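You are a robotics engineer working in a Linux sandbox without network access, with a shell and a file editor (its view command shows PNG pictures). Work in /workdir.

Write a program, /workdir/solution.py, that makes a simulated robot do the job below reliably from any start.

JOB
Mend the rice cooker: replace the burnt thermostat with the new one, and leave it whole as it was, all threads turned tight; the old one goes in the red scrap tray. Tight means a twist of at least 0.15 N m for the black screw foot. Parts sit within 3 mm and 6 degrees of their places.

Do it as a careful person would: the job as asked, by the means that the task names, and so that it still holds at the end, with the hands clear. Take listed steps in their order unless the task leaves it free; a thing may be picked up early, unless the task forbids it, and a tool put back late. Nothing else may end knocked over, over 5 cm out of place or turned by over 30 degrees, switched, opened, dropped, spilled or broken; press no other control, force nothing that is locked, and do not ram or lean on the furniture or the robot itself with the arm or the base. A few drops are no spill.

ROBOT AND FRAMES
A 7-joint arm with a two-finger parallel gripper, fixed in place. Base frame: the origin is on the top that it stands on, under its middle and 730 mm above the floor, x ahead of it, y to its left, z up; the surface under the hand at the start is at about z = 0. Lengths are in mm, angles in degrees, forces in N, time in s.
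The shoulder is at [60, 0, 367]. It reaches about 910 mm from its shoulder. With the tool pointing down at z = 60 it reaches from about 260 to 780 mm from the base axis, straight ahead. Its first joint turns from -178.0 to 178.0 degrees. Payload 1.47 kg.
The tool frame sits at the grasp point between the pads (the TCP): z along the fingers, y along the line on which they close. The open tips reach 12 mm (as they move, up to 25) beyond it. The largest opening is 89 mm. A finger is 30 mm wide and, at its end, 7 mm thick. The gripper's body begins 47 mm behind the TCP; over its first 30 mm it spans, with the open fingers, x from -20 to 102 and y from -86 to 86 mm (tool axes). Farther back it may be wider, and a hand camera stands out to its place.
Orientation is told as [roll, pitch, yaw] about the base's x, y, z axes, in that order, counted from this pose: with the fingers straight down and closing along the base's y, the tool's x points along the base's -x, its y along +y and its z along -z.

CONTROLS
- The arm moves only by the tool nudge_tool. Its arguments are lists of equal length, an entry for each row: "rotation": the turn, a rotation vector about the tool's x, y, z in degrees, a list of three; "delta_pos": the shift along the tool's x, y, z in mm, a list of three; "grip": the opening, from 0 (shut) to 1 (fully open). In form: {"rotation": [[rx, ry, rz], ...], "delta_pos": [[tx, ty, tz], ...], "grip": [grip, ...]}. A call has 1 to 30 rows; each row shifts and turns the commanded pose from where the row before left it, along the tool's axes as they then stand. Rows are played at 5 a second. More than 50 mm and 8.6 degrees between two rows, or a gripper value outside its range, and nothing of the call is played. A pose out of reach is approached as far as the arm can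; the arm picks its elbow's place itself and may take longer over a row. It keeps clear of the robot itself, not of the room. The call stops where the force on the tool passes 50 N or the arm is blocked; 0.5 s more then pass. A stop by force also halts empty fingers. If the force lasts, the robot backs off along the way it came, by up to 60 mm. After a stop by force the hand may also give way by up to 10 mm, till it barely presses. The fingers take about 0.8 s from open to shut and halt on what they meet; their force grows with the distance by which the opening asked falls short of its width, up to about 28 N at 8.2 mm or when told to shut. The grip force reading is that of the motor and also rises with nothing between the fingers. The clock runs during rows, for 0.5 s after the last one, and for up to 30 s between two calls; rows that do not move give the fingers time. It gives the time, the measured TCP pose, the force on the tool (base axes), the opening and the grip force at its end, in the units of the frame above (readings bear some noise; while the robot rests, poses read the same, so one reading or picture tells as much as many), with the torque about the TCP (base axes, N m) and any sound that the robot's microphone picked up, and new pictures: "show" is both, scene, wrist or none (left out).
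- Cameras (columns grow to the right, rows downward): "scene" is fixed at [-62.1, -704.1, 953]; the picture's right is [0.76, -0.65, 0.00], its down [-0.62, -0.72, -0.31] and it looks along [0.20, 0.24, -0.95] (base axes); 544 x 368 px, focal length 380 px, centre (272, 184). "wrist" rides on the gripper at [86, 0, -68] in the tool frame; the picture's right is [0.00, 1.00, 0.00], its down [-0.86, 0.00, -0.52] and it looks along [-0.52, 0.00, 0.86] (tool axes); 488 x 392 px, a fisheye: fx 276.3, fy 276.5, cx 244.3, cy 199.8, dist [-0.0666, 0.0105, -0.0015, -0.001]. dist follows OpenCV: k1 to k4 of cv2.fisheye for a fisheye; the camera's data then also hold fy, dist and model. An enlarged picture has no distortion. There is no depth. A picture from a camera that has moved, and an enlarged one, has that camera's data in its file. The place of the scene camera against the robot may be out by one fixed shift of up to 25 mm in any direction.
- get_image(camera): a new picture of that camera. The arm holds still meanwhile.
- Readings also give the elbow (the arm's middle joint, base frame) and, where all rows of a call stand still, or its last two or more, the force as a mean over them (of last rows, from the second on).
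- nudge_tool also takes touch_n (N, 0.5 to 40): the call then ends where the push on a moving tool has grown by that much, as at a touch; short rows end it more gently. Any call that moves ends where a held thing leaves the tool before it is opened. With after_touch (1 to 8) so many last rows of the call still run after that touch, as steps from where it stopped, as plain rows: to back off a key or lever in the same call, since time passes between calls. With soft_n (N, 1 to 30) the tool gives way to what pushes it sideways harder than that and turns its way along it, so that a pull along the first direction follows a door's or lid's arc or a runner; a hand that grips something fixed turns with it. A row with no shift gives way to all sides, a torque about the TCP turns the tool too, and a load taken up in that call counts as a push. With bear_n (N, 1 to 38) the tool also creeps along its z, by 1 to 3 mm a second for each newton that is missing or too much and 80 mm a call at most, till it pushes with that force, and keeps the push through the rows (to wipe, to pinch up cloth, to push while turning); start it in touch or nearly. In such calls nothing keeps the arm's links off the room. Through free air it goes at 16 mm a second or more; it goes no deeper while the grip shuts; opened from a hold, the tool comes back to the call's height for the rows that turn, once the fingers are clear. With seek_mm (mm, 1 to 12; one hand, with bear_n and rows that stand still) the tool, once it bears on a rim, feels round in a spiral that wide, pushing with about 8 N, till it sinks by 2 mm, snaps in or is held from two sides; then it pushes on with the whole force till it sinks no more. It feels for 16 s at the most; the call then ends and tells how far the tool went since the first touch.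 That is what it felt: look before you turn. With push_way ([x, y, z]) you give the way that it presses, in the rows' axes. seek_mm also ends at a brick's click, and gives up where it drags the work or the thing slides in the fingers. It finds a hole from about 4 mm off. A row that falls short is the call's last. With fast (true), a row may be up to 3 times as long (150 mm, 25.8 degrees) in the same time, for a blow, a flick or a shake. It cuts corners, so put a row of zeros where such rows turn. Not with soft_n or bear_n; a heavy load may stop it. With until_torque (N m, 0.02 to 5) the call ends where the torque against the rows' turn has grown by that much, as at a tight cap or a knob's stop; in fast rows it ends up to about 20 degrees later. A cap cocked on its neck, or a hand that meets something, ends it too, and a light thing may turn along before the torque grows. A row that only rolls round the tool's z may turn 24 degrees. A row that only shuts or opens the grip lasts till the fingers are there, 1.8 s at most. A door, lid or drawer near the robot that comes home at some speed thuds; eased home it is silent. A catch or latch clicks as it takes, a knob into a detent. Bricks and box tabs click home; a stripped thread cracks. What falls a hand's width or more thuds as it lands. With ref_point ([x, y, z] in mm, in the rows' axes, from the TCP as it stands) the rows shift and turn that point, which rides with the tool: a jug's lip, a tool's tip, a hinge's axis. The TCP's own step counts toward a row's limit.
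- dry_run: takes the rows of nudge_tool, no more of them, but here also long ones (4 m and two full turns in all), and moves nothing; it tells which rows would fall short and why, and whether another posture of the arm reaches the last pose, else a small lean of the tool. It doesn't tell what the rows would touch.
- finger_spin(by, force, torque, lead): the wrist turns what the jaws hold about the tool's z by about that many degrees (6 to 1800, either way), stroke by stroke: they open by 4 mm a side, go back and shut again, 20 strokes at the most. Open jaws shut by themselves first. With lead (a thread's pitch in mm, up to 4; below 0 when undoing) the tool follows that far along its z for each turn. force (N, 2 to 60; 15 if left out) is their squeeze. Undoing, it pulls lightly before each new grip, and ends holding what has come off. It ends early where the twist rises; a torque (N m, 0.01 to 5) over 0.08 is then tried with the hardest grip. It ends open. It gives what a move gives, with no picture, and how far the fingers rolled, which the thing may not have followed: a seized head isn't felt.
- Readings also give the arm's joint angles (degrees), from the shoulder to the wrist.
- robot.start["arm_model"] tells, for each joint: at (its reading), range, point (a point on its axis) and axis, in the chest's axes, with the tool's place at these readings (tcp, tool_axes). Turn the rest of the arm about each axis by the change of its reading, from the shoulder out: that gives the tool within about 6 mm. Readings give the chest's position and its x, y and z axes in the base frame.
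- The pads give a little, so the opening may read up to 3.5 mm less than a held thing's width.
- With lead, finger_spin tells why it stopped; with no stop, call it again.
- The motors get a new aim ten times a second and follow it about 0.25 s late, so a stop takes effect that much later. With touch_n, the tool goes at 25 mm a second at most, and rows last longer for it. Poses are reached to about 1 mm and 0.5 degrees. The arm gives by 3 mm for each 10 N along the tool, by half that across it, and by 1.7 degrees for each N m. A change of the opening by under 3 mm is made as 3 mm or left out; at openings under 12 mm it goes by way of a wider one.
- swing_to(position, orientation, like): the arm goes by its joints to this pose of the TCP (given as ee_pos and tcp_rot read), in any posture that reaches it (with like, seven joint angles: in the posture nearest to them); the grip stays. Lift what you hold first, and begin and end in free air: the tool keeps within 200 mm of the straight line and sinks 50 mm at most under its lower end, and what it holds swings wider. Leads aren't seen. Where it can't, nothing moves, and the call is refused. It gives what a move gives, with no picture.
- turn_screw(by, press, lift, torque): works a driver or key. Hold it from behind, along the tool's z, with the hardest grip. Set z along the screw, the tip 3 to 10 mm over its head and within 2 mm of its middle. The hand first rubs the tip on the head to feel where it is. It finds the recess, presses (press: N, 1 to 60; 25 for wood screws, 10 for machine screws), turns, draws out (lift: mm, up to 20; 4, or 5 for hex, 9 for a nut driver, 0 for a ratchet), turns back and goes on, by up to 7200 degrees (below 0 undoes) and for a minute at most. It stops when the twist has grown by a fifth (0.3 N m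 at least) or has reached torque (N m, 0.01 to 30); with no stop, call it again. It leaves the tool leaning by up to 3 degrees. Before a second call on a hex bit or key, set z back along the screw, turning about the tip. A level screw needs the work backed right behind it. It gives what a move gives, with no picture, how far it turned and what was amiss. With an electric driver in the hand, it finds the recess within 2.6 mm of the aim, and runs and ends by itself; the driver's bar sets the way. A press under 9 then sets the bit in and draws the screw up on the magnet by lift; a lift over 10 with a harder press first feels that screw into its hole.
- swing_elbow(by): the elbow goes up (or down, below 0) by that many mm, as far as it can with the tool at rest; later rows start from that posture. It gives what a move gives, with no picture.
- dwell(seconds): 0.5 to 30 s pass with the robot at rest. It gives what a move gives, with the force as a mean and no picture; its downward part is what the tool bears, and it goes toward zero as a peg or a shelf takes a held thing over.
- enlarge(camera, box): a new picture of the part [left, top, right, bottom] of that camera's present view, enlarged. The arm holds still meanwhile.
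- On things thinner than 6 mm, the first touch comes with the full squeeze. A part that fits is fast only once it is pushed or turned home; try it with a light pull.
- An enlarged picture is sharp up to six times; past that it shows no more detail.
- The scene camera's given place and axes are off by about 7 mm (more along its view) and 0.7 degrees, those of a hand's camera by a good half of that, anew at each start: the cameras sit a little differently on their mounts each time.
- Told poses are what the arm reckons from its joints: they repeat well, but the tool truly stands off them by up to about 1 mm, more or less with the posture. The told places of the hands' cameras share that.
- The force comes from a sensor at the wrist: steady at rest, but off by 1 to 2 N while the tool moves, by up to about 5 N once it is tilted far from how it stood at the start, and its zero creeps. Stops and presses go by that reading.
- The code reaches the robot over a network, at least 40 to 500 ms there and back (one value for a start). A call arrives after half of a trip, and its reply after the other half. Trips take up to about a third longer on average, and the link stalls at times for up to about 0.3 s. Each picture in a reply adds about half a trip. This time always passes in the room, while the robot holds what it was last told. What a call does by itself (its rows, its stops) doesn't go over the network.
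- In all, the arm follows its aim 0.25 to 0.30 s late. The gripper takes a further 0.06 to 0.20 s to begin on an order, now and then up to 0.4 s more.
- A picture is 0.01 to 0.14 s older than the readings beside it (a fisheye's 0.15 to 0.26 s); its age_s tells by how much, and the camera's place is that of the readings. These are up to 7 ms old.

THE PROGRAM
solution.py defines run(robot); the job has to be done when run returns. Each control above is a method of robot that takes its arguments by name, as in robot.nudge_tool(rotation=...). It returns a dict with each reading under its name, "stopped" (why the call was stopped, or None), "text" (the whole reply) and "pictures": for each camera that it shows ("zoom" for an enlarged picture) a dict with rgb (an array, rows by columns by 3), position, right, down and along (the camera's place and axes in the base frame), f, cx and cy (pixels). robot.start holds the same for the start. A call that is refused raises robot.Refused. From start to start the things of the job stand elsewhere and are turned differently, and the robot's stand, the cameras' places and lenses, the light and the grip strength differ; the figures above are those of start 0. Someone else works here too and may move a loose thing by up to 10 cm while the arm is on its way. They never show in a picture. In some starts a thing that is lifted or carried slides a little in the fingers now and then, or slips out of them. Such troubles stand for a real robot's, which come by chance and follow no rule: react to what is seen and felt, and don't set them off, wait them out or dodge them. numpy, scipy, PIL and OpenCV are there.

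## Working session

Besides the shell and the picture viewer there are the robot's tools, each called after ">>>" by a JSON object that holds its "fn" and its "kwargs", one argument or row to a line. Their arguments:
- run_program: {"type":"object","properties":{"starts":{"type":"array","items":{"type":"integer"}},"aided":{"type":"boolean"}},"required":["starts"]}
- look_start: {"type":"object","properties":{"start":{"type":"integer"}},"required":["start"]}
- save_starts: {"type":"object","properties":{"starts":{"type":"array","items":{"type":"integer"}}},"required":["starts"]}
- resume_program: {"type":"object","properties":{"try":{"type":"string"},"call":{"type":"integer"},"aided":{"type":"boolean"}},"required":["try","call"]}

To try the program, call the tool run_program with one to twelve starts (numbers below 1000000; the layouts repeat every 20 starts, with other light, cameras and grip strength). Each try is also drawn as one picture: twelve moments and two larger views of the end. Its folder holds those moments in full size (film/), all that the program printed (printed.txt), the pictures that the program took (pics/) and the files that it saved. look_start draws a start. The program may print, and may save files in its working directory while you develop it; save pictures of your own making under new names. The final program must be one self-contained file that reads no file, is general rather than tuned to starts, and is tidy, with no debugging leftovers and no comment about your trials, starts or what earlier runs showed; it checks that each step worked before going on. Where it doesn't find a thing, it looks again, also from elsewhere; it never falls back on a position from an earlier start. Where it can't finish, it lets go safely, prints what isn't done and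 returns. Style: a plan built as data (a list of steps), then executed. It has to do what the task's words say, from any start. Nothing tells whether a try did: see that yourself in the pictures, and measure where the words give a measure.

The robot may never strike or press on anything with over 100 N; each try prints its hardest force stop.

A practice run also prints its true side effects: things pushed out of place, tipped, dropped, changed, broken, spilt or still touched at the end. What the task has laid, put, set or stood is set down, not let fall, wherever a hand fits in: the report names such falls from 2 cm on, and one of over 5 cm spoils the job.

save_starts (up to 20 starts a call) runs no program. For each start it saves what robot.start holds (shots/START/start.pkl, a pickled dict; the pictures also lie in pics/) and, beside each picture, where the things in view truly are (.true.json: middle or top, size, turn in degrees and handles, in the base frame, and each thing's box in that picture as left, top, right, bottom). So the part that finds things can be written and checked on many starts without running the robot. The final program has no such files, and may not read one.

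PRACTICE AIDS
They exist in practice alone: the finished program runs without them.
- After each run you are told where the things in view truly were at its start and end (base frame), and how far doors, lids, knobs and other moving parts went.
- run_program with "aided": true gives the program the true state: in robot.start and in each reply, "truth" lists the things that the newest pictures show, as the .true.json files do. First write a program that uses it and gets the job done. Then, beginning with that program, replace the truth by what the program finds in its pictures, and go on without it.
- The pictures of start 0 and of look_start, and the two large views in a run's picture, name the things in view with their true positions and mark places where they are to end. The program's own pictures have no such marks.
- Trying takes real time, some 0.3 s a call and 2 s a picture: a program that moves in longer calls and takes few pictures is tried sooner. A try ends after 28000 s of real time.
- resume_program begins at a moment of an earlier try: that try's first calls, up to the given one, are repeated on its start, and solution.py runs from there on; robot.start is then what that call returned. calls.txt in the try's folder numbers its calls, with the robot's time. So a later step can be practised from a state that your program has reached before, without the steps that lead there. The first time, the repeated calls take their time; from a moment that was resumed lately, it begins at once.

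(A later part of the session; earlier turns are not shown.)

>>> {"fn": "run_program", "kwargs": {
  "starts": [0,1,2,3,8,11,12,13,14,15,17,18],
  "aided": true
}}

```text
start 0: the program ran to its end; ended at 38 s after 22 calls; force stops 0; side effects: none; picture: runs/011_start0/film.png
truly, at the start (base frame, mm): new thermostat middle [179.0, -780.0, 14.0], turned -49.0 degrees; cream base shell middle [217.0, -380.0, 107.0], turned -90.0 degrees; black screw foot middle [277.0, -380.0, 121.0], turned -90.0 degrees; black screw foot middle [187.0, -432.0, 121.0], turned -90.0 degrees; black screw foot middle [187.0, -328.0, 121.0], turned -90.0 degrees; scrap tray top [276.0, -610.0, 4.0], turned 1.0 degrees
truly, at the end (base frame, mm): new thermostat middle [179.0, -780.0, 14.0], turned -49.0 degrees; cream base shell middle [217.0, -380.0, 107.0], turned -90.0 degrees; black screw foot middle [277.0, -380.0, 121.0], turned -90.0 degrees; black screw foot middle [187.0, -432.0, 121.0], turned -90.0 degrees; black screw foot middle [187.0, -328.0, 121.0], turned -90.0 degrees; burnt thermostat middle [217.0, -380.0, 78.0], turned -90.0 degrees; scrap tray top [276.0, -610.0, 4.0], turned 1.0 degrees; large yellow transformer middle [363.0, -102.0, 27.0], turned 90.0 degrees; black round capacitor middle [309.0, -102.0, 22.0], turned -90.0 degrees; finned heat sink middle [365.0, -34.0, 28.0], turned -90.0 degrees; yellow block capacitor middle [309.0, -34.0, 22.0], turned 0.0 degrees; large brown capacitor middle [255.0, -34.0, 32.0], turned 0.0 degrees; green round capacitor middle [201.0, -102.0, 25.0], turned 90.0 degrees; rice cooker leaflet middle [501.0, -554.0, 133.0], turned -95.0 degrees; small teal transformer middle [201.0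, -34.0, 22.0], turned -90.0 degrees; short white header middle [147.0, -102.0, 18.0], turned -90.0 degrees
0.7239479 [ 200. -360.] 0.0 {'name': 'cream base shell', 'centre': [217.0, -380.0, 107.0], 'size': [174.0, 174.0, 37.0], 'yaw': -90.0, 'tilt': 0, 'foot_top_z': [89.0, 126.0]} [-98.4, 0.3, -1.3, 106.8, 0.0, 72.8, 80.3]
elbow 0.0 [-87.2, -18.5, 14.5, 134.6, 5.0, 63.4, 113.0]  allow a turn about the tool's z of: [110.0, -300.0]
chest position: [0.1, 0.0, 367.0]
chest axes: [[1.0, 0.0, 0.0], [0.0, 1.0, 0.0], [0.0, 0.0, 1.0]]
[ 0.13274295 -0.05770668  0.3       ] [-87.2, -18.4, 14.4, 134.6, 5.0, 63.4, 113.0]
[ 0.14892522 -0.04009343  0.3       ] [-69.0, -12.0, 0.3, 129.3, -0.2, 62.8, 0.3]
[-0.38166817 -0.40219989 -0.2       ] [-57.3, -18.2, -8.0, 134.8, -3.0, 63.2, -114.6]
[ 0.4 -0.2 -0.3] [-56.4, -1.7, -12.3, 145.3, -0.9, 36.3, -119.1]
[ 0.6 -0.1  0.2] [-56.5, -1.6, -12.4, 145.1, -0.4, 36.5, 0.0]
[ 0.2  0.6 -0.1] [-56.7, -1.5, -12.2, 144.9, -0.3, 36.7, 120.0]
[ 0.39875137 -0.77799173  0.1       ] [-76.5, -8.6, -26.1, 124.8, -4.2, 62.8, 103.3]
[-0.26595901 -0.99204577  0.4       ] [-12.3, -8.0, -20.3, 124.7, -3.4, 62.9, -97.1]

start 1: the program ran to its end; ended at 42 s after 23 calls; force stops 0; side effects: none; picture: runs/011_start1/film.png
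truly, at the start (base frame, mm): new thermostat middle [719.0, 57.0, 14.0], turned -44.0 degrees; cream base shell middle [480.0, 217.0, 107.0], turned 0.0 degrees; black screw foot middle [480.0, 277.0, 121.0], turned 0.0 degrees; black screw foot middle [532.0, 187.0, 121.0], turned 0.0 degrees; black screw foot middle [428.0, 187.0, 121.0], turned 0.0 degrees; scrap tray top [824.0, 143.0, 4.0], turned 174.0 degrees; black round capacitor middle [202.0, 309.0, 22.0], turned 0.0 degrees; large yellow transformer middle [202.0, 363.0, 27.0], turned 180.0 degrees; green round capacitor middle [202.0, 201.0, 25.0], turned 180.0 degrees; large brown capacitor middle [134.0, 255.0, 32.0], turned 90.0 degrees; finned heat sink middle [134.0, 364.0, 28.0], turned 0.0 degrees; yellow block capacitor middle [134.0, 309.0, 22.0], turned 90.0 degrees; short white header middle [202.0, 147.0, 18.0], turned 0.0 degrees; small teal transformer middle [134.0, 201.0, 22.0], turned 0.0 degrees; black round capacitor middle [134.0, 147.0, 22.0], turned 90.0 degrees
truly, at the end (base frame, mm): new thermostat middle [719.0, 57.0, 14.0], turned -44.0 degrees; cream base shell middle [480.0, 217.0, 107.0], turned 0.0 degrees; metal bridge middle [480.0, 217.0, 103.0], turned 0.0 degrees; black screw foot middle [480.0, 277.0, 121.0], turned 0.0 degrees; black screw foot middle [532.0, 187.0, 121.0], turned 0.0 degrees; black screw foot middle [428.0, 187.0, 121.0], turned 0.0 degrees; burnt thermostat middle [480.0, 217.0, 78.0], turned 0.0 degrees; scrap tray top [824.0, 143.0, 4.0], turned 174.0 degrees; large yellow transformer middle [202.0, 363.0, 27.0], turned 180.0 degrees; black round capacitor middle [202.0, 309.0, 22.0], turned 0.0 degrees; finned heat sink middle [134.0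, 364.0, 28.0], turned 0.0 degrees; yellow block capacitor middle [134.0, 309.0, 22.0], turned 90.0 degrees; large brown capacitor middle [134.0, 255.0, 32.0], turned 90.0 degrees; green round capacitor middle [202.0, 201.0, 25.0], turned 180.0 degrees; small teal transformer middle [134.0, 201.0, 22.0], turned 0.0 degrees; short white header middle [202.0, 147.0, 18.0], turned 0.0 degrees
0.7500551 [476. 220.] 90.0 {'name': 'cream base shell', 'centre': [480.0, 217.0, 107.0], 'size': [174.0, 174.0, 37.0], 'yaw': 0.0, 'tilt': 0, 'foot_top_z': [89.0, 126.0]} [42.8, -11.4, 5.9, 127.9, 1.3, 63.3, -132.0]
elbow 0.0 [32.3, -1.9, -2.3, 118.6, 0.0, 63.1, -118.0] s allow a turn about the tool's z of: [290.0, -50.0]
chest position: [0.1, 0.1, 367.1]
chest axes: [[1.0, 0.0, 0.0], [0.0, 1.0, 0.0], [0.0, 0.0, 1.0]]
[ 0.26276621  0.23626399 -0.2       ] [32.3, -1.9, -2.3, 118.6, 0.0, 63.1, -118.0]
[ 0.27989171  0.04994273 -0.1       ] [30.5, 3.9, -2.7, 111.8, 0.2, 64.3, 0.0]
[ 0.65734207 -0.18620672  0.3       ] [29.0, -1.8, -3.2, 118.6, -0.1, 63.1, 117.9]
[ 0.1  0.1 -0.1] [33.4, 12.2, -5.6, 127.5, 1.9, 40.3, 118.6]
[0.2 0.1 0.2] [19.8, 12.3, 8.1, 127.4, -2.7, 40.4, 2.2]
[ 0.2 -0.2  0.1] [5.4, 13.1, 22.7, 127.5, -7.7, 40.4, -114.2]
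[ 0.77666481 -0.15750847  0.7       ] [-22.2, -8.0, 14.5, 125.0, 2.2, 62.6, 98.1]
[-0.02832898 -1.70442931 -0.5       ] [39.9, -7.7, 22.1, 124.2, 3.2, 63.0, -102.5]

start 2: the program ran to its end; ended at 36 s after 22 calls; force stops 0; side effects: none; picture: runs/011_start2/film.png
truly, at the start (base frame, mm): new thermostat middle [411.0, -354.0, 14.0], turned -77.0 degrees; cream base shell middle [267.0, -230.0, 107.0], turned -90.0 degrees; black screw foot middle [327.0, -230.0, 121.0], turned -90.0 degrees; black screw foot middle [237.0, -282.0, 121.0], turned -90.0 degrees; black screw foot middle [237.0, -178.0, 121.0], turned -90.0 degrees; scrap tray top [231.0, -591.0, 4.0], turned -8.0 degrees; red scrap tray middle [231.0, -591.0, 13.0], turned -8.0 degrees
truly, at the end (base frame, mm): new thermostat middle [411.0, -354.0, 14.0], turned -77.0 degrees; cream base shell middle [267.0, -230.0, 107.0], turned -90.0 degrees; metal bridge middle [267.0, -230.0, 103.0], turned -90.0 degrees; black screw foot middle [327.0, -230.0, 121.0], turned -90.0 degrees; black screw foot middle [237.0, -282.0, 121.0], turned -90.0 degrees; black screw foot middle [237.0, -178.0, 121.0], turned -90.0 degrees; burnt thermostat middle [267.0, -230.0, 78.0], turned -90.0 degrees; scrap tray top [231.0, -591.0, 4.0], turned -8.0 degrees; large yellow transformer middle [413.0, 48.0, 27.0], turned 90.0 degrees; black round capacitor middle [359.0, 48.0, 22.0], turned -90.0 degrees; rice cooker leaflet middle [572.0, -369.0, 133.0], turned -92.0 degrees; finned heat sink middle [415.0, 116.0, 28.0], turned -90.0 degrees; yellow block capacitor middle [359.0, 116.0, 22.0], turned 0.0 degrees; large brown capacitor middle [305.0, 116.0, 32.0], turned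 0.0 degrees; green round capacitor middle [251.0, 48.0, 25.0], turned 90.0 degrees; small teal transformer middle [251.0, 116.0, 22.0], turned -90.0 degrees
0.64653426 [ 260. -228.] 0.0 {'name': 'cream base shell', 'centre': [267.0, -230.0, 107.0], 'size': [174.0, 174.0, 37.0], 'yaw': -90.0, 'tilt': 0, 'foot_top_z': [89.0, 126.0]} [-70.7, 4.5, -1.2, 105.9, 0.1, 69.5, 108.1]
elbow 0.0 [-61.2, -36.2, 7.7, 148.1, 5.0, 67.8, 111.8] llow a turn about the tool's z of: [130.0, -360.0]
chest position: [-0.1, -0.1, 367.1]
chest axes: [[1.0, 0.0, 0.0], [0.0, 1.0, 0.0], [0.0, 0.0, 1.0]]
[ 0.18477203 -0.00420693  0.1       ] [-61.2, -36.1, 7.6, 148.1, 5.0, 67.8, 111.8]
[ 0.18875637 -0.13518226  0.1       ] [-34.0, -29.8, -12.8, 143.4, -7.1, 66.0, 6.4]
[ 0.4264716  -0.06061081 -0.2       ] [-7.6, -42.7, -31.5, 147.2, -21.6, 72.1, -96.2]
[-0.3 -0.2 -0.6] [-5.7, -24.2, -47.2, 160.0, -27.4, 40.2, -100.0]
[ 0.1  0.  -0.7] [-26.7, -19.0, -24.2, 161.0, -12.7, 37.1, 9.0]
[ 0.1 -0.4 -0.4] [-45.9, -17.8, -3.0, 161.4, -1.6, 36.1, 121.4]
[-0.03493468 -0.03849341  0.2       ] [-58.9, -8.3, -23.8, 124.8, -3.8, 62.7, 102.8]
[-0.31040554 -0.85381873  0.2       ] [4.9, -7.8, -17.7, 124.6, -2.7, 63.0, -97.8]

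start 3: the program ran to its end; ended at 51 s after 25 calls; force stops 0; side effects: none; picture: runs/011_start3/film.png
truly, at the start (base frame, mm): new thermostat middle [579.0, -288.0, 14.0], turned 42.0 degrees; cream base shell middle [493.0, -115.0, 107.0], turned -45.0 degrees; black screw foot middle [535.0, -73.0, 121.0], turned -45.0 degrees; black screw foot middle [508.0, -173.0, 121.0], turned -45.0 degrees; black screw foot middle [435.0, -100.0, 121.0], turned -45.0 degrees; scrap tray top [710.0, -263.0, 4.0], turned 173.0 degrees; large yellow transformer middle [399.0, 185.0, 27.0], turned 135.0 degrees; black round capacitor middle [361.0, 146.0, 22.0], turned -45.0 degrees; green round capacitor middle [285.0, 70.0, 25.0], turned 135.0 degrees; large brown capacitor middle [275.0, 156.0, 32.0], turned 45.0 degrees; finned heat sink middle [352.0, 234.0, 28.0], turned -45.0 degrees; yellow block capacitor middle [313.0, 195.0, 22.0], turned 45.0 degrees; short white header middle [247.0, 32.0, 18.0], turned -45.0 degrees; small teal transformer middle [237.0, 118.0, 22.0], turned -45.0 degrees; black round capacitor middle [199.0, 80.0, 22.0], turned 45.0 degrees; rice cooker leaflet middle [776.0, -30.0, 133.0], turned -50.0 degrees
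truly, at the end (base frame, mm): new thermostat middle [579.0, -288.0, 14.0], turned 42.0 degrees; cream base shell middle [493.0, -115.0, 107.0], turned -45.0 degrees; metal bridge middle [493.0, -115.0, 103.0], turned -45.0 degrees; black screw foot middle [535.0, -73.0, 121.0], turned -45.0 degrees; black screw foot middle [508.0, -173.0, 121.0], turned -45.0 degrees; black screw foot middle [435.0, -100.0, 121.0], turned -45.0 degrees; scrap tray top [710.0, -263.0, 4.0], turned 173.0 degrees; large yellow transformer middle [399.0, 185.0, 27.0], turned 135.0 degrees; black round capacitor middle [361.0, 146.0, 22.0], turned -45.0 degrees; finned heat sink middle [352.0, 234.0, 28.0], turned -45.0 degrees; yellow block capacitor middle [313.0, 195.0, 22.0], turned 45.0 degrees; large brown capacitor middle [275.0, 156.0, 32.0], turned 45.0 degrees; green round capacitor middle [285.0, 70.0, 25.0], turned 135.0 degrees; small teal transformer middle [237.0, 118.0, 22.0], turned -45.0 degrees; short white header middle [247.0, 32.0, 18.0], turned -45.0 degrees; black round capacitor middle [199.0, 80.0, 22.0], turned 45.0 degrees
0.7192367 [ 492. -128.] 42.0 {'name': 'cream base shell', 'centre': [493.0, -115.0, 107.0], 'size': [174.0, 174.0, 37.0], 'yaw': -45.0, 'tilt': 0, 'foot_top_z': [89.0, 126.0]} [88.7, -39.2, -67.3, 128.7, -37.6, 72.9, -140.1]
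elbow 1.5 [51.3, -12.2, -62.0, 122.2, -11.7, 64.2, -108.6] t of reach, approached as far as the arm can: row 1
chest position: [-0.0, 0.1, 367.1]
chest axes: [[1.0, 0.0, 0.0], [0.0, 1.0, 0.0], [0.0, 0.0, 1.0]]
[ 0.   0.1 -0.3] [51.5, -12.3, -62.1, 122.2, -11.8, 64.2, -108.5]
[-0.42403775 -0.08176659  0.        ] [38.0, 0.6, -54.5, 116.0, 0.3, 63.8, 0.0]
[-0.40853534  0.03401284  0.1       ] [31.9, -8.4, -48.5, 122.5, -7.2, 63.1, 123.8]
[-0.4  0.8 -0.5] [31.4, 13.6, -48.2, 131.3, 15.5, 40.4, 108.9]
[-0.4  0.4 -0.7] [14.0, 10.4, -30.5, 131.7, 7.8, 39.3, -5.4]
[-0.5  0.4  0. ] [-0.2, 9.4, -16.3, 131.9, 3.9, 38.8, -122.6]
[ 0.2556768 -0.8418825 -0.6      ] [-32.6, -8.2, -18.1, 124.9, -2.7, 62.8, 102.2]
[-2.11044349 -0.69003848  1.2       ] [31.1, -7.1, -12.0, 124.3, -1.9, 62.7, -98.3]

start 8: the program ran to its end; ended at 48 s after 23 calls; force stops 0; side effects: none; picture: runs/011_start8/film.png
truly, at the start (base frame, mm): new thermostat middle [282.0, -475.0, 14.0], turned 19.0 degrees; cream base shell middle [217.0, -280.0, 107.0], turned -90.0 degrees; metal bridge middle [217.0, -280.0, 103.0], turned -90.0 degrees; black screw foot middle [277.0, -280.0, 121.0], turned -90.0 degrees; black screw foot middle [187.0, -332.0, 121.0], turned -90.0 degrees; black screw foot middle [187.0, -228.0, 121.0], turned -90.0 degrees; burnt thermostat middle [217.0, -280.0, 78.0], turned -90.0 degrees; scrap tray top [91.0, -484.0, 4.0], turned -93.0 degrees; large yellow transformer middle [363.0, -2.0, 27.0], turned 90.0 degrees; rice cooker leaflet middle [475.0, -342.0, 133.0], turned -103.0 degrees; black round capacitor middle [309.0, -2.0, 22.0], turned -90.0 degrees; finned heat sink middle [365.0, 66.0, 28.0], turned -90.0 degrees; yellow block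 capacitor middle [309.0, 66.0, 22.0], turned 0.0 degrees; large brown capacitor middle [255.0, 66.0, 32.0], turned 0.0 degrees; green round capacitor middle [201.0, -2.0, 25.0], turned 90.0 degrees; small teal transformer middle [201.0, 66.0, 22.0], turned -90.0 degrees
truly, at the end (base frame, mm): new thermostat middle [282.0, -475.0, 14.0], turned 19.0 degrees; cream base shell middle [217.0, -280.0, 107.0], turned -90.0 degrees; metal bridge middle [217.0, -280.0, 103.0], turned -90.0 degrees; black screw foot middle [277.0, -280.0, 121.0], turned -90.0 degrees; black screw foot middle [187.0, -332.0, 121.0], turned -90.0 degrees; black screw foot middle [187.0, -228.0, 121.0], turned -90.0 degrees; scrap tray top [91.0, -484.0, 4.0], turned -93.0 degrees; rice cooker leaflet middle [475.0, -342.0, 133.0], turned -103.0 degrees; large yellow transformer middle [363.0, -2.0, 27.0], turned 90.0 degrees; black round capacitor middle [309.0, -2.0, 22.0], turned -90.0 degrees; finned heat sink middle [365.0, 66.0, 28.0], turned -90.0 degrees; yellow block capacitor middle [309.0, 66.0, 22.0], turned 0.0 degrees; large brown capacitor middle [255.0, 66.0, 32.0], turned 0.0 degrees; green round capacitor middle [201.0, -2.0, 25.0], turned 90.0 degrees
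0.7583503 [ 224. -264.] 0.0 {'name': 'cream base shell', 'centre': [217.0, -280.0, 107.0], 'size': [174.0, 174.0, 37.0], 'yaw': -90.0, 'tilt': 0, 'foot_top_z': [89.0, 126.0]} [-102.0, -50.4, 65.7, 123.8, 44.9, 84.8, 127.4]
elbow 1.7999999999999998 [-74.2, -34.5, 11.0, 146.8, 6.6, 67.5, 110.7] t of reach, approached as far as the arm can: row 1
chest position: [0.0, -0.0, 367.1]
chest axes: [[1.0, 0.0, 0.0], [0.0, 1.0, 0.0], [0.0, 0.0, 1.0]]
[-0.1  0.1 -0.4] [-74.3, -34.6, 11.1, 146.8, 6.7, 67.5, 110.6]
[-0.24633597  0.21117498 -0.6       ] [-47.0, -28.0, -9.9, 142.4, -4.9, 65.1, 4.2]
[ 0.03592203 -0.26584634 -0.1       ] [-22.0, -39.1, -27.8, 146.5, -18.0, 69.8, -99.9]
[-0.7  0.2 -0.6] [-20.0, -20.4, -41.3, 159.1, -21.4, 38.2, -104.4]
[-0.6  0.2 -0.4] [-39.2, -17.0, -20.5, 159.9, -9.5, 36.1, 6.6]
[-0.8  0.5 -0.5] [-56.8, -16.0, -1.4, 160.0, -0.7, 35.6, 120.3]
[-0.43568637  0.65007939 -0.3       ] [-69.4, -8.2, -22.7, 124.7, -3.3, 62.7, 102.5]
[-0.22692871 -1.45660146 -1.4       ] [-6.6, -8.1, -15.6, 124.8, -2.5, 62.8, -98.0]

start 11: the program ran to its end; ended at 51 s after 24 calls; force stops 0; side effects: none; picture: runs/011_start11/film.png
truly, at the start (base frame, mm): new thermostat middle [382.0, 35.0, 14.0], turned 142.0 degrees; cream base shell middle [592.0, 214.0, 107.0], turned -135.0 degrees; black screw foot middle [634.0, 172.0, 121.0], turned -135.0 degrees; black screw foot middle [534.0, 199.0, 121.0], turned -135.0 degrees; black screw foot middle [607.0, 272.0, 121.0], turned -135.0 degrees; scrap tray top [561.0, 40.0, 4.0], turned 130.0 degrees
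truly, at the end (base frame, mm): new thermostat middle [382.0, 35.0, 14.0], turned 142.0 degrees; cream base shell middle [592.0, 214.0, 107.0], turned -135.0 degrees; metal bridge middle [592.0, 214.0, 103.0], turned -135.0 degrees; black screw foot middle [634.0, 172.0, 121.0], turned -135.0 degrees; black screw foot middle [534.0, 199.0, 121.0], turned -135.0 degrees; black screw foot middle [607.0, 272.0, 121.0], turned -135.0 degrees; burnt thermostat middle [592.0, 214.0, 78.0], turned -135.0 degrees; scrap tray top [561.0, 40.0, 4.0], turned 130.0 degrees
0.75432163 [580. 208.] 72.0 {'name': 'cream base shell', 'centre': [592.0, 214.0, 107.0], 'size': [174.0, 174.0, 37.0], 'yaw': -135.0, 'tilt': 0, 'foot_top_z': [89.0, 126.0]} [60.6, 6.1, 6.0, 110.1, -0.7, 63.8, -113.1]
elbow 0.0 [34.2, 15.9, -12.1, 96.7, 3.5, 68.0, -120.7]  allow a turn about the tool's z of: [330.0, -50.0]
chest position: [-0.1, 0.2, 367.0]
chest axes: [[1.0, 0.0, 0.0], [0.0, 1.0, 0.0], [0.0, 0.0, 1.0]]
[-0.21744212  0.06778126  0.4       ] [34.2, 15.9, -12.1, 96.8, 3.5, 68.0, -120.7]
[0.06953382 0.22781353 0.1       ] [45.5, 24.0, -29.7, 88.2, 12.3, 71.2, -7.8]
[-0.0520917   0.10440521  0.2       ] [61.5, 21.9, -49.2, 96.4, 17.5, 69.8, 106.4]
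[ 0.3 -0.2  0.2] [58.3, 34.4, -42.2, 104.3, 28.6, 52.5, 101.3]
[-0.2  0.  -0.5] [40.7, 28.5, -21.2, 105.1, 13.1, 49.0, -8.4]
[ 0.  -0.5 -0.3] [21.2, 26.7, 0.8, 105.6, -0.6, 47.8, -119.5]
[ 0.54134362  0.11942447 -0.3       ] [2.1, -7.8, -14.7, 124.7, -2.1, 63.0, 101.7]
[0.14333467 0.11444684 0.6       ] [68.3, -7.5, -11.0, 124.6, -1.6, 63.0, -98.5]

start 12: the program ran to its end; ended at 44 s after 24 calls; force stops 0; side effects: none; picture: runs/011_start12/film.png
truly, at the start (base frame, mm): new thermostat middle [461.0, -186.0, 14.0], turned -60.0 degrees; cream base shell middle [351.0, -44.0, 107.0], turned -45.0 degrees; black screw foot middle [394.0, -2.0, 121.0], turned -45.0 degrees; black screw foot middle [367.0, -102.0, 121.0], turned -45.0 degrees; black screw foot middle [293.0, -29.0, 121.0], turned -45.0 degrees; burnt thermostat middle [351.0, -44.0, 78.0], turned -45.0 degrees; scrap tray top [397.0, -306.0, 4.0], turned -46.0 degrees; rice cooker leaflet middle [565.0, 95.0, 133.0], turned -38.0 degrees; large yellow transformer middle [258.0, 255.0, 27.0], turned 135.0 degrees; black round capacitor middle [220.0, 217.0, 22.0], turned -45.0 degrees; finned heat sink middle [211.0, 304.0, 28.0], turned -45.0 degrees; yellow block capacitor middle [172.0, 265.0, 22.0], turned 45.0 degrees; large brown capacitor middle [134.0, 227.0, 32.0], turned 45.0 degrees; green round capacitor middle [144.0, 141.0, 25.0], turned 135.0 degrees
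truly, at the end (base frame, mm): new thermostat middle [461.0, -186.0, 14.0], turned -60.0 degrees; cream base shell middle [351.0, -44.0, 107.0], turned -45.0 degrees; metal bridge middle [351.0, -44.0, 103.0], turned -45.0 degrees; black screw foot middle [394.0, -2.0, 121.0], turned -45.0 degrees; black screw foot middle [367.0, -102.0, 121.0], turned -45.0 degrees; black screw foot middle [293.0, -29.0, 121.0], turned -45.0 degrees; burnt thermostat middle [351.0, -44.0, 78.0], turned -45.0 degrees; scrap tray top [397.0, -306.0, 4.0], turned -46.0 degrees; rice cooker leaflet middle [565.0, 95.0, 133.0], turned -38.0 degrees; large yellow transformer middle [258.0, 255.0, 27.0], turned 135.0 degrees; black round capacitor middle [220.0, 217.0, 22.0], turned -45.0 degrees; finned heat sink middle [211.0, 304.0, 28.0], turned -45.0 degrees; yellow block capacitor middle [172.0, 265.0, 22.0], turned 45.0 degrees; large brown capacitor middle [134.0, 227.0, 32.0], turned 45.0 degrees; green round capacitor middle [144.0, 141.0, 25.0], turned 135.0 degrees
0.7118209 [344. -32.] 42.0 {'name': 'cream base shell', 'centre': [351.0, -44.0, 107.0], 'size': [174.0, 174.0, 37.0], 'yaw': -45.0, 'tilt': 0, 'foot_top_z': [89.0, 126.0]} [60.2, -13.2, -29.2, 128.6, -7.2, 63.0, -145.2]
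elbow 1.2000000000000002 [9.3, -40.7, -10.3, 150.6, -7.1, 69.7, -109.7]  of reach, approached as far as the arm can: row 1
chest position: [-0.1, -0.1, 366.9]
chest axes: [[1.0, 0.0, 0.0], [0.0, 1.0, 0.0], [0.0, 0.0, 1.0]]
[ 0.   0.  -0.2] [9.4, -40.7, -10.4, 150.5, -7.1, 69.7, -109.7]
[ 0.47423731 -0.23935068 -0.1       ] [-18.9, -33.5, 11.0, 146.1, 6.3, 67.3, -5.6]
[-0.07645323  0.10808095 -0.7       ] [-24.6, -40.8, 12.1, 150.4, 8.5, 70.0, 108.0]
[ 0.5 -0.3 -0.6] [-23.5, -22.7, 19.2, 164.4, 12.2, 37.8, 111.0]
[ 0.1 -0.2 -0.8] [-3.6, -21.5, -2.9, 164.4, -2.2, 37.2, 1.7]
[ 0.4 -0.2 -0.4] [16.3, -23.3, -25.4, 164.1, -16.4, 38.4, -107.6]
[ 0.40504169 -0.42590233 -0.3       ] [-36.3, -7.7, -4.9, 124.8, -0.8, 62.8, 100.6]
[-0.66409059 -0.45195132  0.        ] [24.8, -7.2, 3.5, 124.4, 0.7, 63.0, -100.4]

start 13: the program ran to its end; ended at 42 s after 23 calls; force stops 0; side effects: none; picture: runs/011_start13/film.png
truly, at the start (base frame, mm): new thermostat middle [601.0, 93.0, 14.0], turned 26.0 degrees; cream base shell middle [530.0, 267.0, 107.0], turned 0.0 degrees; black screw foot middle [530.0, 327.0, 121.0], turned 0.0 degrees; black screw foot middle [582.0, 237.0, 121.0], turned 0.0 degrees; black screw foot middle [478.0, 237.0, 121.0], turned 0.0 degrees; scrap tray top [718.0, 102.0, 4.0], turned 23.0 degrees; green round capacitor middle [252.0, 251.0, 25.0], turned 180.0 degrees; short white header middle [252.0, 197.0, 18.0], turned 0.0 degrees; black round capacitor middle [252.0, 359.0, 22.0], turned 0.0 degrees; large brown capacitor middle [184.0, 305.0, 32.0], turned 90.0 degrees; small teal transformer middle [184.0, 251.0, 22.0], turned 0.0 degrees; large yellow transformer middle [252.0, 413.0, 27.0], turned 180.0 degrees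; black round capacitor middle [184.0, 197.0, 22.0], turned 90.0 degrees; yellow block capacitor middle [184.0, 359.0, 22.0], turned 90.0 degrees; finned heat sink middle [184.0, 414.0, 28.0], turned 0.0 degrees
truly, at the end (base frame, mm): new thermostat middle [601.0, 93.0, 14.0], turned 26.0 degrees; cream base shell middle [530.0, 267.0, 107.0], turned 0.0 degrees; metal bridge middle [530.0, 267.0, 103.0], turned 0.0 degrees; black screw foot middle [530.0, 327.0, 121.0], turned 0.0 degrees; black screw foot middle [582.0, 237.0, 121.0], turned 0.0 degrees; black screw foot middle [478.0, 237.0, 121.0], turned 0.0 degrees; burnt thermostat middle [530.0, 267.0, 78.0], turned 0.0 degrees; scrap tray top [718.0, 102.0, 4.0], turned 23.0 degrees; large yellow transformer middle [252.0, 413.0, 27.0], turned 180.0 degrees; finned heat sink middle [184.0, 414.0, 28.0], turned 0.0 degrees; black round capacitor middle [252.0, 359.0, 22.0], turned 0.0 degrees; yellow block capacitor middle [184.0, 359.0, 22.0], turned 90.0 degrees; large brown capacitor middle [184.0, 305.0, 32.0], turned 90.0 degrees; green round capacitor middle [252.0, 251.0, 25.0], turned 180.0 degrees; small teal transformer middle [184.0, 251.0, 22.0], turned 0.0 degrees; short white header middle [252.0, 197.0, 18.0], turned 0.0 degrees
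0.7628944 [532. 272.] 90.0 {'name': 'cream base shell', 'centre': [530.0, 267.0, 107.0], 'size': [174.0, 174.0, 37.0], 'yaw': 0.0, 'tilt': 0, 'foot_top_z': [89.0, 126.0]} [45.8, -13.9, -7.3, 121.5, -1.8, 72.2, -140.8]
elbow 0.0 [40.8, 12.6, -9.9, 101.1, 2.3, 66.4, -119.7]  allow a turn about the tool's z of: [300.0, -50.0]
chest position: [0.1, -0.1, 367.1]
chest axes: [[1.0, 0.0, 0.0], [0.0, 1.0, 0.0], [0.0, 0.0, 1.0]]
[-0.6124055   0.21402097  0.4       ] [40.8, 12.5, -9.9, 101.2, 2.3, 66.4, -119.7]
[ 0.1285993   0.58597248 -0.1       ] [49.9, 19.5, -23.8, 93.1, 8.3, 69.1, -5.5]
[ 0.1838062  -0.19999344  0.3       ] [63.8, 15.4, -40.0, 101.2, 10.8, 67.1, 110.6]
[-0.3  0.8  0.1] [61.7, 28.8, -35.2, 109.1, 21.8, 48.6, 105.2]
[ 0.2 -0.4 -0.6] [40.9, 24.5, -11.9, 109.7, 6.9, 46.2, -4.8]
[-0.1 -0.4 -0.2] [24.4, 24.2, 6.1, 109.8, -3.6, 46.0, -117.4]
[0.63323503 0.07620103 0.3       ] [3.0, -7.9, -7.7, 125.1, -1.1, 62.4, 100.8]
[ 0.14133922 -0.33492095  0.        ] [65.7, -7.5, -0.6, 124.7, -0.2, 62.7, -99.8]

start 14: the program ran to its end; ended at 37 s after 23 calls; force stops 0; side effects: none; picture: runs/011_start14/film.png
truly, at the start (base frame, mm): new thermostat middle [78.0, -542.0, 14.0], turned -18.0 degrees; cream base shell middle [267.0, -380.0, 107.0], turned -90.0 degrees; metal bridge middle [267.0, -380.0, 103.0], turned -90.0 degrees; black screw foot middle [327.0, -380.0, 121.0], turned -90.0 degrees; black screw foot middle [237.0, -432.0, 121.0], turned -90.0 degrees; black screw foot middle [237.0, -328.0, 121.0], turned -90.0 degrees; scrap tray top [247.0, -567.0, 4.0], turned -129.0 degrees; green round capacitor middle [251.0, -102.0, 25.0], turned 90.0 degrees; black round capacitor middle [359.0, -102.0, 22.0], turned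 -90.0 degrees; rice cooker leaflet middle [504.0, -524.0, 133.0], turned -93.0 degrees; large yellow transformer middle [413.0, -102.0, 27.0], turned 90.0 degrees; short white header middle [197.0, -102.0, 18.0], turned -90.0 degrees; large brown capacitor middle [305.0, -34.0, 32.0], turned 0.0 degrees; red scrap tray middle [247.0, -567.0, 13.0], turned -129.0 degrees; yellow block capacitor middle [359.0, -34.0, 22.0], turned 0.0 degrees; small teal transformer middle [251.0, -34.0, 22.0], turned -90.0 degrees
truly, at the end (base frame, mm): new thermostat middle [78.0, -542.0, 14.0], turned -18.0 degrees; cream base shell middle [267.0, -380.0, 107.0], turned -90.0 degrees; metal bridge middle [267.0, -380.0, 103.0], turned -90.0 degrees; black screw foot middle [327.0, -380.0, 121.0], turned -90.0 degrees; black screw foot middle [237.0, -432.0, 121.0], turned -90.0 degrees; black screw foot middle [237.0, -328.0, 121.0], turned -90.0 degrees; scrap tray top [247.0, -567.0, 4.0], turned -129.0 degrees; large yellow transformer middle [413.0, -102.0, 27.0], turned 90.0 degrees; black round capacitor middle [359.0, -102.0, 22.0], turned -90.0 degrees; finned heat sink middle [414.0, -34.0, 28.0], turned -90.0 degrees; yellow block capacitor middle [359.0, -34.0, 22.0], turned 0.0 degrees; large brown capacitor middle [305.0, -34.0, 32.0], turned 0.0 degrees; green round capacitor middle [251.0, -102.0, 25.0], turned 90.0 degrees; small teal transformer middle [251.0, -34.0, 22.0], turned -90.0 degrees; short white header middle [197.0, -102.0, 18.0], turned -90.0 degrees; rice cooker leaflet middle [504.0, -524.0, 133.0], turned -93.0 degrees
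0.73614603 [ 272. -372.] 0.0 {'name': 'cream base shell', 'centre': [267.0, -380.0, 107.0], 'size': [174.0, 174.0, 37.0], 'yaw': -90.0, 'tilt': 0, 'foot_top_z': [89.0, 126.0]} [-57.1, -12.8, 5.2, 133.3, 1.3, 59.5, 127.3]
elbow 0.0 [-61.1, -9.6, -1.5, 126.8, -0.2, 62.9, 118.0] s allow a turn about the tool's z of: [60.0, -300.0]
chest position: [0.1, 0.1, 367.3]
chest axes: [[1.0, 0.0, 0.0], [0.0, 1.0, 0.0], [0.0, 0.0, 1.0]]
[-0.39968512  0.1122276   0.2       ] [-61.1, -9.6, -1.5, 126.8, -0.2, 62.8, 118.0]
[-0.19734939 -0.07634918 -0.1       ] [-51.4, -4.1, -8.6, 121.0, -0.8, 63.1, 0.8]
[ 0.19703451 -0.83587842  0.5       ] [-46.4, -10.1, -10.9, 127.3, -2.1, 62.5, -115.8]
[ 0.6 -0.4  0.2] [-46.7, 5.6, -13.6, 136.5, 2.1, 38.2, -121.5]
[ 0.5 -0.2  0.3] [-38.7, 5.8, -21.6, 136.6, 3.7, 38.0, -2.8]
[-0.1 -0.5  0.1] [-29.7, 6.2, -30.5, 136.6, 5.2, 38.1, 116.2]
[ 0.11990907 -0.24667854  0.1       ] [-44.8, -11.4, -47.7, 124.5, -9.4, 63.6, 107.6]
[-0.81351998 -0.10981552 -0.1       ] [34.0, -13.3, -55.6, 124.1, -12.2, 64.1, -90.0]

start 15: the program ran to its end; ended at 50 s after 24 calls; force stops 0; side effects: none; picture: runs/011_start15/film.png
truly, at the start (base frame, mm): new thermostat middle [631.0, 147.0, 14.0], turned 47.0 degrees; cream base shell middle [430.0, 267.0, 107.0], turned 0.0 degrees; black screw foot middle [430.0, 327.0, 121.0], turned 0.0 degrees; black screw foot middle [482.0, 237.0, 121.0], turned 0.0 degrees; black screw foot middle [378.0, 237.0, 121.0], turned 0.0 degrees; scrap tray top [686.0, 291.0, 4.0], turned 179.0 degrees
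truly, at the end (base frame, mm): new thermostat middle [631.0, 147.0, 14.0], turned 47.0 degrees; cream base shell middle [430.0, 267.0, 107.0], turned 0.0 degrees; metal bridge middle [430.0, 267.0, 103.0], turned 0.0 degrees; black screw foot middle [430.0, 327.0, 121.0], turned 0.0 degrees; black screw foot middle [482.0, 237.0, 121.0], turned 0.0 degrees; black screw foot middle [378.0, 237.0, 121.0], turned 0.0 degrees; scrap tray top [686.0, 291.0, 4.0], turned 179.0 degrees; large yellow transformer middle [152.0, 413.0, 27.0], turned 180.0 degrees; black round capacitor middle [152.0, 359.0, 22.0], turned 0.0 degrees; finned heat sink middle [84.0, 414.0, 28.0], turned 0.0 degrees; yellow block capacitor middle [84.0, 359.0, 22.0], turned 90.0 degrees; large brown capacitor middle [84.0, 305.0, 32.0], turned 90.0 degrees; green round capacitor middle [152.0, 251.0, 25.0], turned 180.0 degrees; small teal transformer middle [84.0, 251.0, 22.0], turned 0.0 degrees; short white header middle [152.0, 197.0, 18.0], turned 0.0 degrees; black round capacitor middle [84.0, 197.0, 22.0], turned 90.0 degrees
0.72931635 [416. 284.] 90.0 {'name': 'cream base shell', 'centre': [430.0, 267.0, 107.0], 'size': [174.0, 174.0, 37.0], 'yaw': 0.0, 'tilt': 0, 'foot_top_z': [89.0, 126.0]} [-96.4, -52.5, 68.1, 126.7, 47.9, 82.7, 132.1]
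elbow 1.9000000000000004 [-27.1, -9.7, 60.6, 121.6, 9.4, 63.3, 110.5]  of reach, approached as far as the arm can: row 1
chest position: [-0.1, -0.1, 367.4]
chest axes: [[1.0, 0.0, 0.0], [0.0, 1.0, 0.0], [0.0, 0.0, 1.0]]
[ 0.1  0.2 -0.4] [-27.2, -9.8, 60.7, 121.6, 9.5, 63.3, 110.4]
[0.43449989 0.0724662  0.1       ] [-16.9, 2.1, 56.2, 115.1, -2.0, 64.0, 1.5]
[0.08127747 0.00364098 0.        ] [-13.8, -7.6, 52.5, 121.5, 6.6, 63.3, -123.4]
[ 0.2 -0.2  0.1] [-9.6, 15.1, 48.6, 130.0, -17.2, 41.4, -107.7]
[ 0.6  0.3 -0.3] [7.6, 11.4, 31.1, 130.5, -8.8, 40.2, 6.2]
[ 0.1 -0.1 -0.2] [21.6, 10.4, 17.0, 130.5, -4.2, 39.8, 122.8]
[-1.63967683  0.05920734  0.6       ] [4.2, -7.0, -0.7, 124.2, 0.1, 63.1, 99.4]
[ 0.9420763   1.16517876 -1.1       ] [62.0, -7.9, 11.1, 124.8, 1.9, 63.0, -101.7]

start 17: the program ran to its end; ended at 35 s after 22 calls; force stops 0; side effects: none; picture: runs/011_start17/film.png
truly, at the start (base frame, mm): new thermostat middle [62.0, -666.0, 14.0], turned 174.0 degrees; cream base shell middle [267.0, -380.0, 107.0], turned -90.0 degrees; black screw foot middle [327.0, -380.0, 121.0], turned -90.0 degrees; black screw foot middle [237.0, -432.0, 121.0], turned -90.0 degrees; black screw foot middle [237.0, -328.0, 121.0], turned -90.0 degrees; scrap tray top [355.0, -536.0, 4.0], turned 36.0 degrees; red scrap tray middle [355.0, -536.0, 13.0], turned 36.0 degrees
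truly, at the end (base frame, mm): new thermostat middle [62.0, -666.0, 14.0], turned 174.0 degrees; cream base shell middle [267.0, -380.0, 107.0], turned -90.0 degrees; metal bridge middle [267.0, -380.0, 103.0], turned -90.0 degrees; black screw foot middle [327.0, -380.0, 121.0], turned -90.0 degrees; black screw foot middle [237.0, -432.0, 121.0], turned -90.0 degrees; black screw foot middle [237.0, -328.0, 121.0], turned -90.0 degrees; scrap tray top [355.0, -536.0, 4.0], turned 36.0 degrees; large yellow transformer middle [413.0, -102.0, 27.0], turned 90.0 degrees; black round capacitor middle [359.0, -102.0, 22.0], turned -90.0 degrees; finned heat sink middle [414.0, -34.0, 28.0], turned -90.0 degrees; yellow block capacitor middle [359.0, -34.0, 22.0], turned 0.0 degrees; large brown capacitor middle [305.0, -34.0, 32.0], turned 0.0 degrees; green round capacitor middle [251.0, -102.0, 25.0], turned 90.0 degrees; small teal transformer middle [251.0, -34.0, 22.0], turned -90.0 degrees; rice cooker leaflet middle [566.0, -479.0, 133.0], turned -86.0 degrees; short white header middle [197.0, -102.0, 18.0], turned -90.0 degrees
0.66366106 [ 272. -392.] 0.0 {'name': 'cream base shell', 'centre': [267.0, -380.0, 107.0], 'size': [174.0, 174.0, 37.0], 'yaw': -90.0, 'tilt': 0, 'foot_top_z': [89.0, 126.0]} [-74.8, 0.0, -0.9, 104.5, -0.1, 75.4, 104.3]
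elbow 0.0 [-68.6, -6.5, 4.5, 123.5, 0.5, 63.0, 117.0]  allow a turn about the tool's z of: [60.0, -290.0]
chest position: [0.0, -0.0, 367.0]
chest axes: [[1.0, 0.0, 0.0], [0.0, 1.0, 0.0], [0.0, 0.0, 1.0]]
[ 0.40774665 -0.34339786 -0.4       ] [-68.6, -6.4, 4.5, 123.5, 0.5, 63.0, 117.0]
[ 0.01409509 -0.29210035 -0.5       ] [-61.2, -0.8, -0.4, 117.3, 0.0, 63.5, 0.0]
[-0.62184174 -0.36450179 -0.1       ] [-53.9, -6.5, -5.1, 123.6, -0.7, 62.7, -117.3]
[ 0.2 -0.4 -0.2] [-62.4, 8.1, 0.8, 133.0, -0.2, 38.8, -120.0]
[-0.1 -0.7  0.2] [-50.8, 8.3, -10.7, 133.0, 2.5, 38.8, -1.9]
[ 0.1  0.  -0.1] [-38.8, 9.0, -22.9, 132.7, 5.7, 39.3, 115.6]
[ 0.2161386  -0.25481296 -0.2       ] [-56.9, -9.6, -37.8, 124.6, -6.3, 63.2, 105.0]
[-0.59604969 -0.6012005   0.2       ] [13.3, -9.3, -37.8, 124.3, -6.4, 63.5, -94.8]

start 18: the program ran to its end; ended at 41 s after 23 calls; force stops 0; side effects: none; picture: runs/011_start18/film.png
truly, at the start (base frame, mm): new thermostat middle [64.0, -416.0, 14.0], turned -151.0 degrees; cream base shell middle [267.0, -230.0, 107.0], turned -90.0 degrees; metal bridge middle [267.0, -230.0, 103.0], turned -90.0 degrees; black screw foot middle [327.0, -230.0, 121.0], turned -90.0 degrees; black screw foot middle [237.0, -282.0, 121.0], turned -90.0 degrees; black screw foot middle [237.0, -178.0, 121.0], turned -90.0 degrees; scrap tray top [238.0, -541.0, 4.0], turned -20.0 degrees; large yellow transformer middle [413.0, 48.0, 27.0], turned 90.0 degrees; rice cooker leaflet middle [530.0, -401.0, 133.0], turned -102.0 degrees; black round capacitor middle [359.0, 48.0, 22.0], turned -90.0 degrees; finned heat sink middle [415.0, 116.0, 28.0], turned -90.0 degrees; green round capacitor middle [251.0, 48.0, 25.0], turned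 90.0 degrees; yellow block capacitor middle [359.0, 116.0, 22.0], turned 0.0 degrees; large brown capacitor middle [305.0, 116.0, 32.0], turned 0.0 degrees; short white header middle [197.0, 48.0, 18.0], turned -90.0 degrees; small teal transformer middle [251.0, 116.0, 22.0], turned -90.0 degrees
truly, at the end (base frame, mm): new thermostat middle [64.0, -416.0, 14.0], turned -151.0 degrees; cream base shell middle [267.0, -230.0, 107.0], turned -90.0 degrees; metal bridge middle [267.0, -230.0, 103.0], turned -90.0 degrees; black screw foot middle [327.0, -230.0, 121.0], turned -90.0 degrees; black screw foot middle [237.0, -282.0, 121.0], turned -90.0 degrees; black screw foot middle [237.0, -178.0, 121.0], turned -90.0 degrees; scrap tray top [238.0, -541.0, 4.0], turned -20.0 degrees; large yellow transformer middle [413.0, 48.0, 27.0], turned 90.0 degrees; black round capacitor middle [359.0, 48.0, 22.0], turned -90.0 degrees; finned heat sink middle [415.0, 116.0, 28.0], turned -90.0 degrees; yellow block capacitor middle [359.0, 116.0, 22.0], turned 0.0 degrees; rice cooker leaflet middle [530.0, -401.0, 133.0], turned -102.0 degrees; large brown capacitor middle [305.0, 116.0, 32.0], turned 0.0 degrees; green round capacitor middle [251.0, 48.0, 25.0], turned 90.0 degrees; small teal transformer middle [251.0, 116.0, 22.0], turned -90.0 degrees; short white header middle [197.0, 48.0, 18.0], turned -90.0 degrees
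0.7510149 [ 276. -236.] 0.0 {'name': 'cream base shell', 'centre': [267.0, -230.0, 107.0], 'size': [174.0, 174.0, 37.0], 'yaw': -90.0, 'tilt': 0, 'foot_top_z': [89.0, 126.0]} [-58.5, -14.9, 35.4, 129.3, 9.6, 63.2, 151.6]
elbow 0.0 [-62.1, -32.6, 9.6, 145.6, 6.0, 66.7, 111.2]  allow a turn about the tool's z of: [130.0, -360.0]
chest position: [0.0, 0.0, 367.1]
chest axes: [[1.0, 0.0, 0.0], [0.0, 1.0, 0.0], [0.0, 0.0, 1.0]]
[ 0.17154778 -0.41735495 -0.7       ] [-62.1, -32.6, 9.7, 145.6, 6.0, 66.7, 111.2]
[ 0.30316518 -0.05345825  0.1       ] [-38.1, -25.9, -8.4, 141.0, -4.2, 64.6, 3.7]
[0.62528705 0.1708132  0.3       ] [-14.2, -36.0, -25.9, 145.4, -16.1, 68.4, -101.9]
[ 0.2 -0.1 -0.6] [-12.4, -17.5, -37.6, 157.8, -17.6, 37.2, -106.9]
[0.4 0.  0. ] [-30.0, -14.6, -18.8, 158.0, -7.7, 36.2, 5.6]
[0. 0. 0.] [-46.3, -14.0, -1.4, 158.1, -0.7, 35.7, 120.6]
[ 0.67655108  0.54590885 -0.1       ] [-59.5, -7.9, -22.2, 124.5, -3.1, 63.0, 102.5]
[-0.1473007   0.08509536  0.        ] [4.1, -7.8, -16.0, 124.6, -2.2, 62.9, -98.2]
```

```bash
cd /workdir; ls -d --full-time runs/*; ls runs/*_start8; cat runs/*_start8/printed.txt | cut -c1-250
```

```text
drwxr-xr-x 4 agent agent 4096 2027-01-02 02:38:45.748555288 +0000 runs/002_start0
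drwxr-xr-x 4 agent agent 4096 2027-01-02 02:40:05.216558640 +0000 runs/003_start0
drwxr-xr-x 4 agent agent 4096 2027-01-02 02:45:37.676572663 +0000 runs/004_start0
drwxr-xr-x 4 agent agent 4096 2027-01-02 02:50:05.220583947 +0000 runs/005_start0
drwxr-xr-x 4 agent agent 4096 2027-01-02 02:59:15.188607144 +0000 runs/006_start0
drwxr-xr-x 4 agent agent 4096 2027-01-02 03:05:50.364623812 +0000 runs/007_start0
drwxr-xr-x 4 agent agent 4096 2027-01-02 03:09:51.968634002 +0000 runs/008_start0
drwxr-xr-x 4 agent agent 4096 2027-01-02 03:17:42.880653865 +0000 runs/009_start0
drwxr-xr-x 4 agent agent 4096 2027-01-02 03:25:26.796673432 +0000 runs/010_start0
drwxr-xr-x 4 agent agent 4096 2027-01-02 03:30:37.000686516 +0000 runs/011_start0
drwxr-xr-x 4 agent agent 4096 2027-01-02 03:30:23.660685953 +0000 runs/011_start1
drwxr-xr-x 4 agent agent 4096 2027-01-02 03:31:05.588687721 +0000 runs/011_start11
drwxr-xr-x 4 agent agent 4096 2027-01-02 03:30:27.604686119 +0000 runs/011_start12
drwxr-xr-x 4 agent agent 4096 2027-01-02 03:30:21.572685865 +0000 runs/011_start13
drwxr-xr-x 4 agent agent 4096 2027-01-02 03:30:56.968687358 +0000 runs/011_start14
drwxr-xr-x 4 agent agent 4096 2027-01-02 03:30:48.948687020 +0000 runs/011_start15
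drwxr-xr-x 4 agent agent 4096 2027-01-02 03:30:51.992687148 +0000 runs/011_start17
drwxr-xr-x 4 agent agent 4096 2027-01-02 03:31:00.828687521 +0000 runs/011_start18
drwxr-xr-x 4 agent agent 4096 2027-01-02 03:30:34.028686390 +0000 runs/011_start2
drwxr-xr-x 4 agent agent 4096 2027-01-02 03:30:31.432686281 +0000 runs/011_start3
drwxr-xr-x 4 agent agent 4096 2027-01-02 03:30:43.896686807 +0000 runs/011_start8
calls.txt
film
film.png
pics
printed.txt
solution.py
survey.pkl
0.7583503 [ 224. -264.] 0.0 {'name': 'cream base shell', 'centre': [217.0, -280.0, 107.0], 'size': [174.0, 174.0, 37.0], 'yaw': -90.0, 'tilt': 0, 'foot_top_z': [89.0, 126.0]} [-102.0, -50.4, 65.7, 123.8, 44.9, 84.8, 127.4]
elbow 1.7999999999999998 [-74.2, -34.5, 11.0, 146.8, 6.6, 67.5, 110.7] t of reach, approached as far as the arm can: row 1
chest position: [0.0, -0.0, 367.1]
chest axes: [[1.0, 0.0, 0.0], [0.0, 1.0, 0.0], [0.0, 0.0, 1.0]]
[-0.1  0.1 -0.4] [-74.3, -34.6, 11.1, 146.8, 6.7, 67.5, 110.6]
[-0.24633597  0.21117498 -0.6       ] [-47.0, -28.0, -9.9, 142.4, -4.9, 65.1, 4.2]
[ 0.03592203 -0.26584634 -0.1       ] [-22.0, -39.1, -27.8, 146.5, -18.0, 69.8, -99.9]
[-0.7  0.2 -0.6] [-20.0, -20.4, -41.3, 159.1, -21.4, 38.2, -104.4]
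[-0.6  0.2 -0.4] [-39.2, -17.0, -20.5, 159.9, -9.5, 36.1, 6.6]
[-0.8  0.5 -0.5] [-56.8, -16.0, -1.4, 160.0, -0.7, 35.6, 120.3]
[-0.43568637  0.65007939 -0.3       ] [-69.4, -8.2, -22.7, 124.7, -3.3, 62.7, 102.5]
[-0.22692871 -1.45660146 -1.4       ] [-6.6, -8.1, -15.6, 124.8, -2.5, 62.8, -98.0]
```

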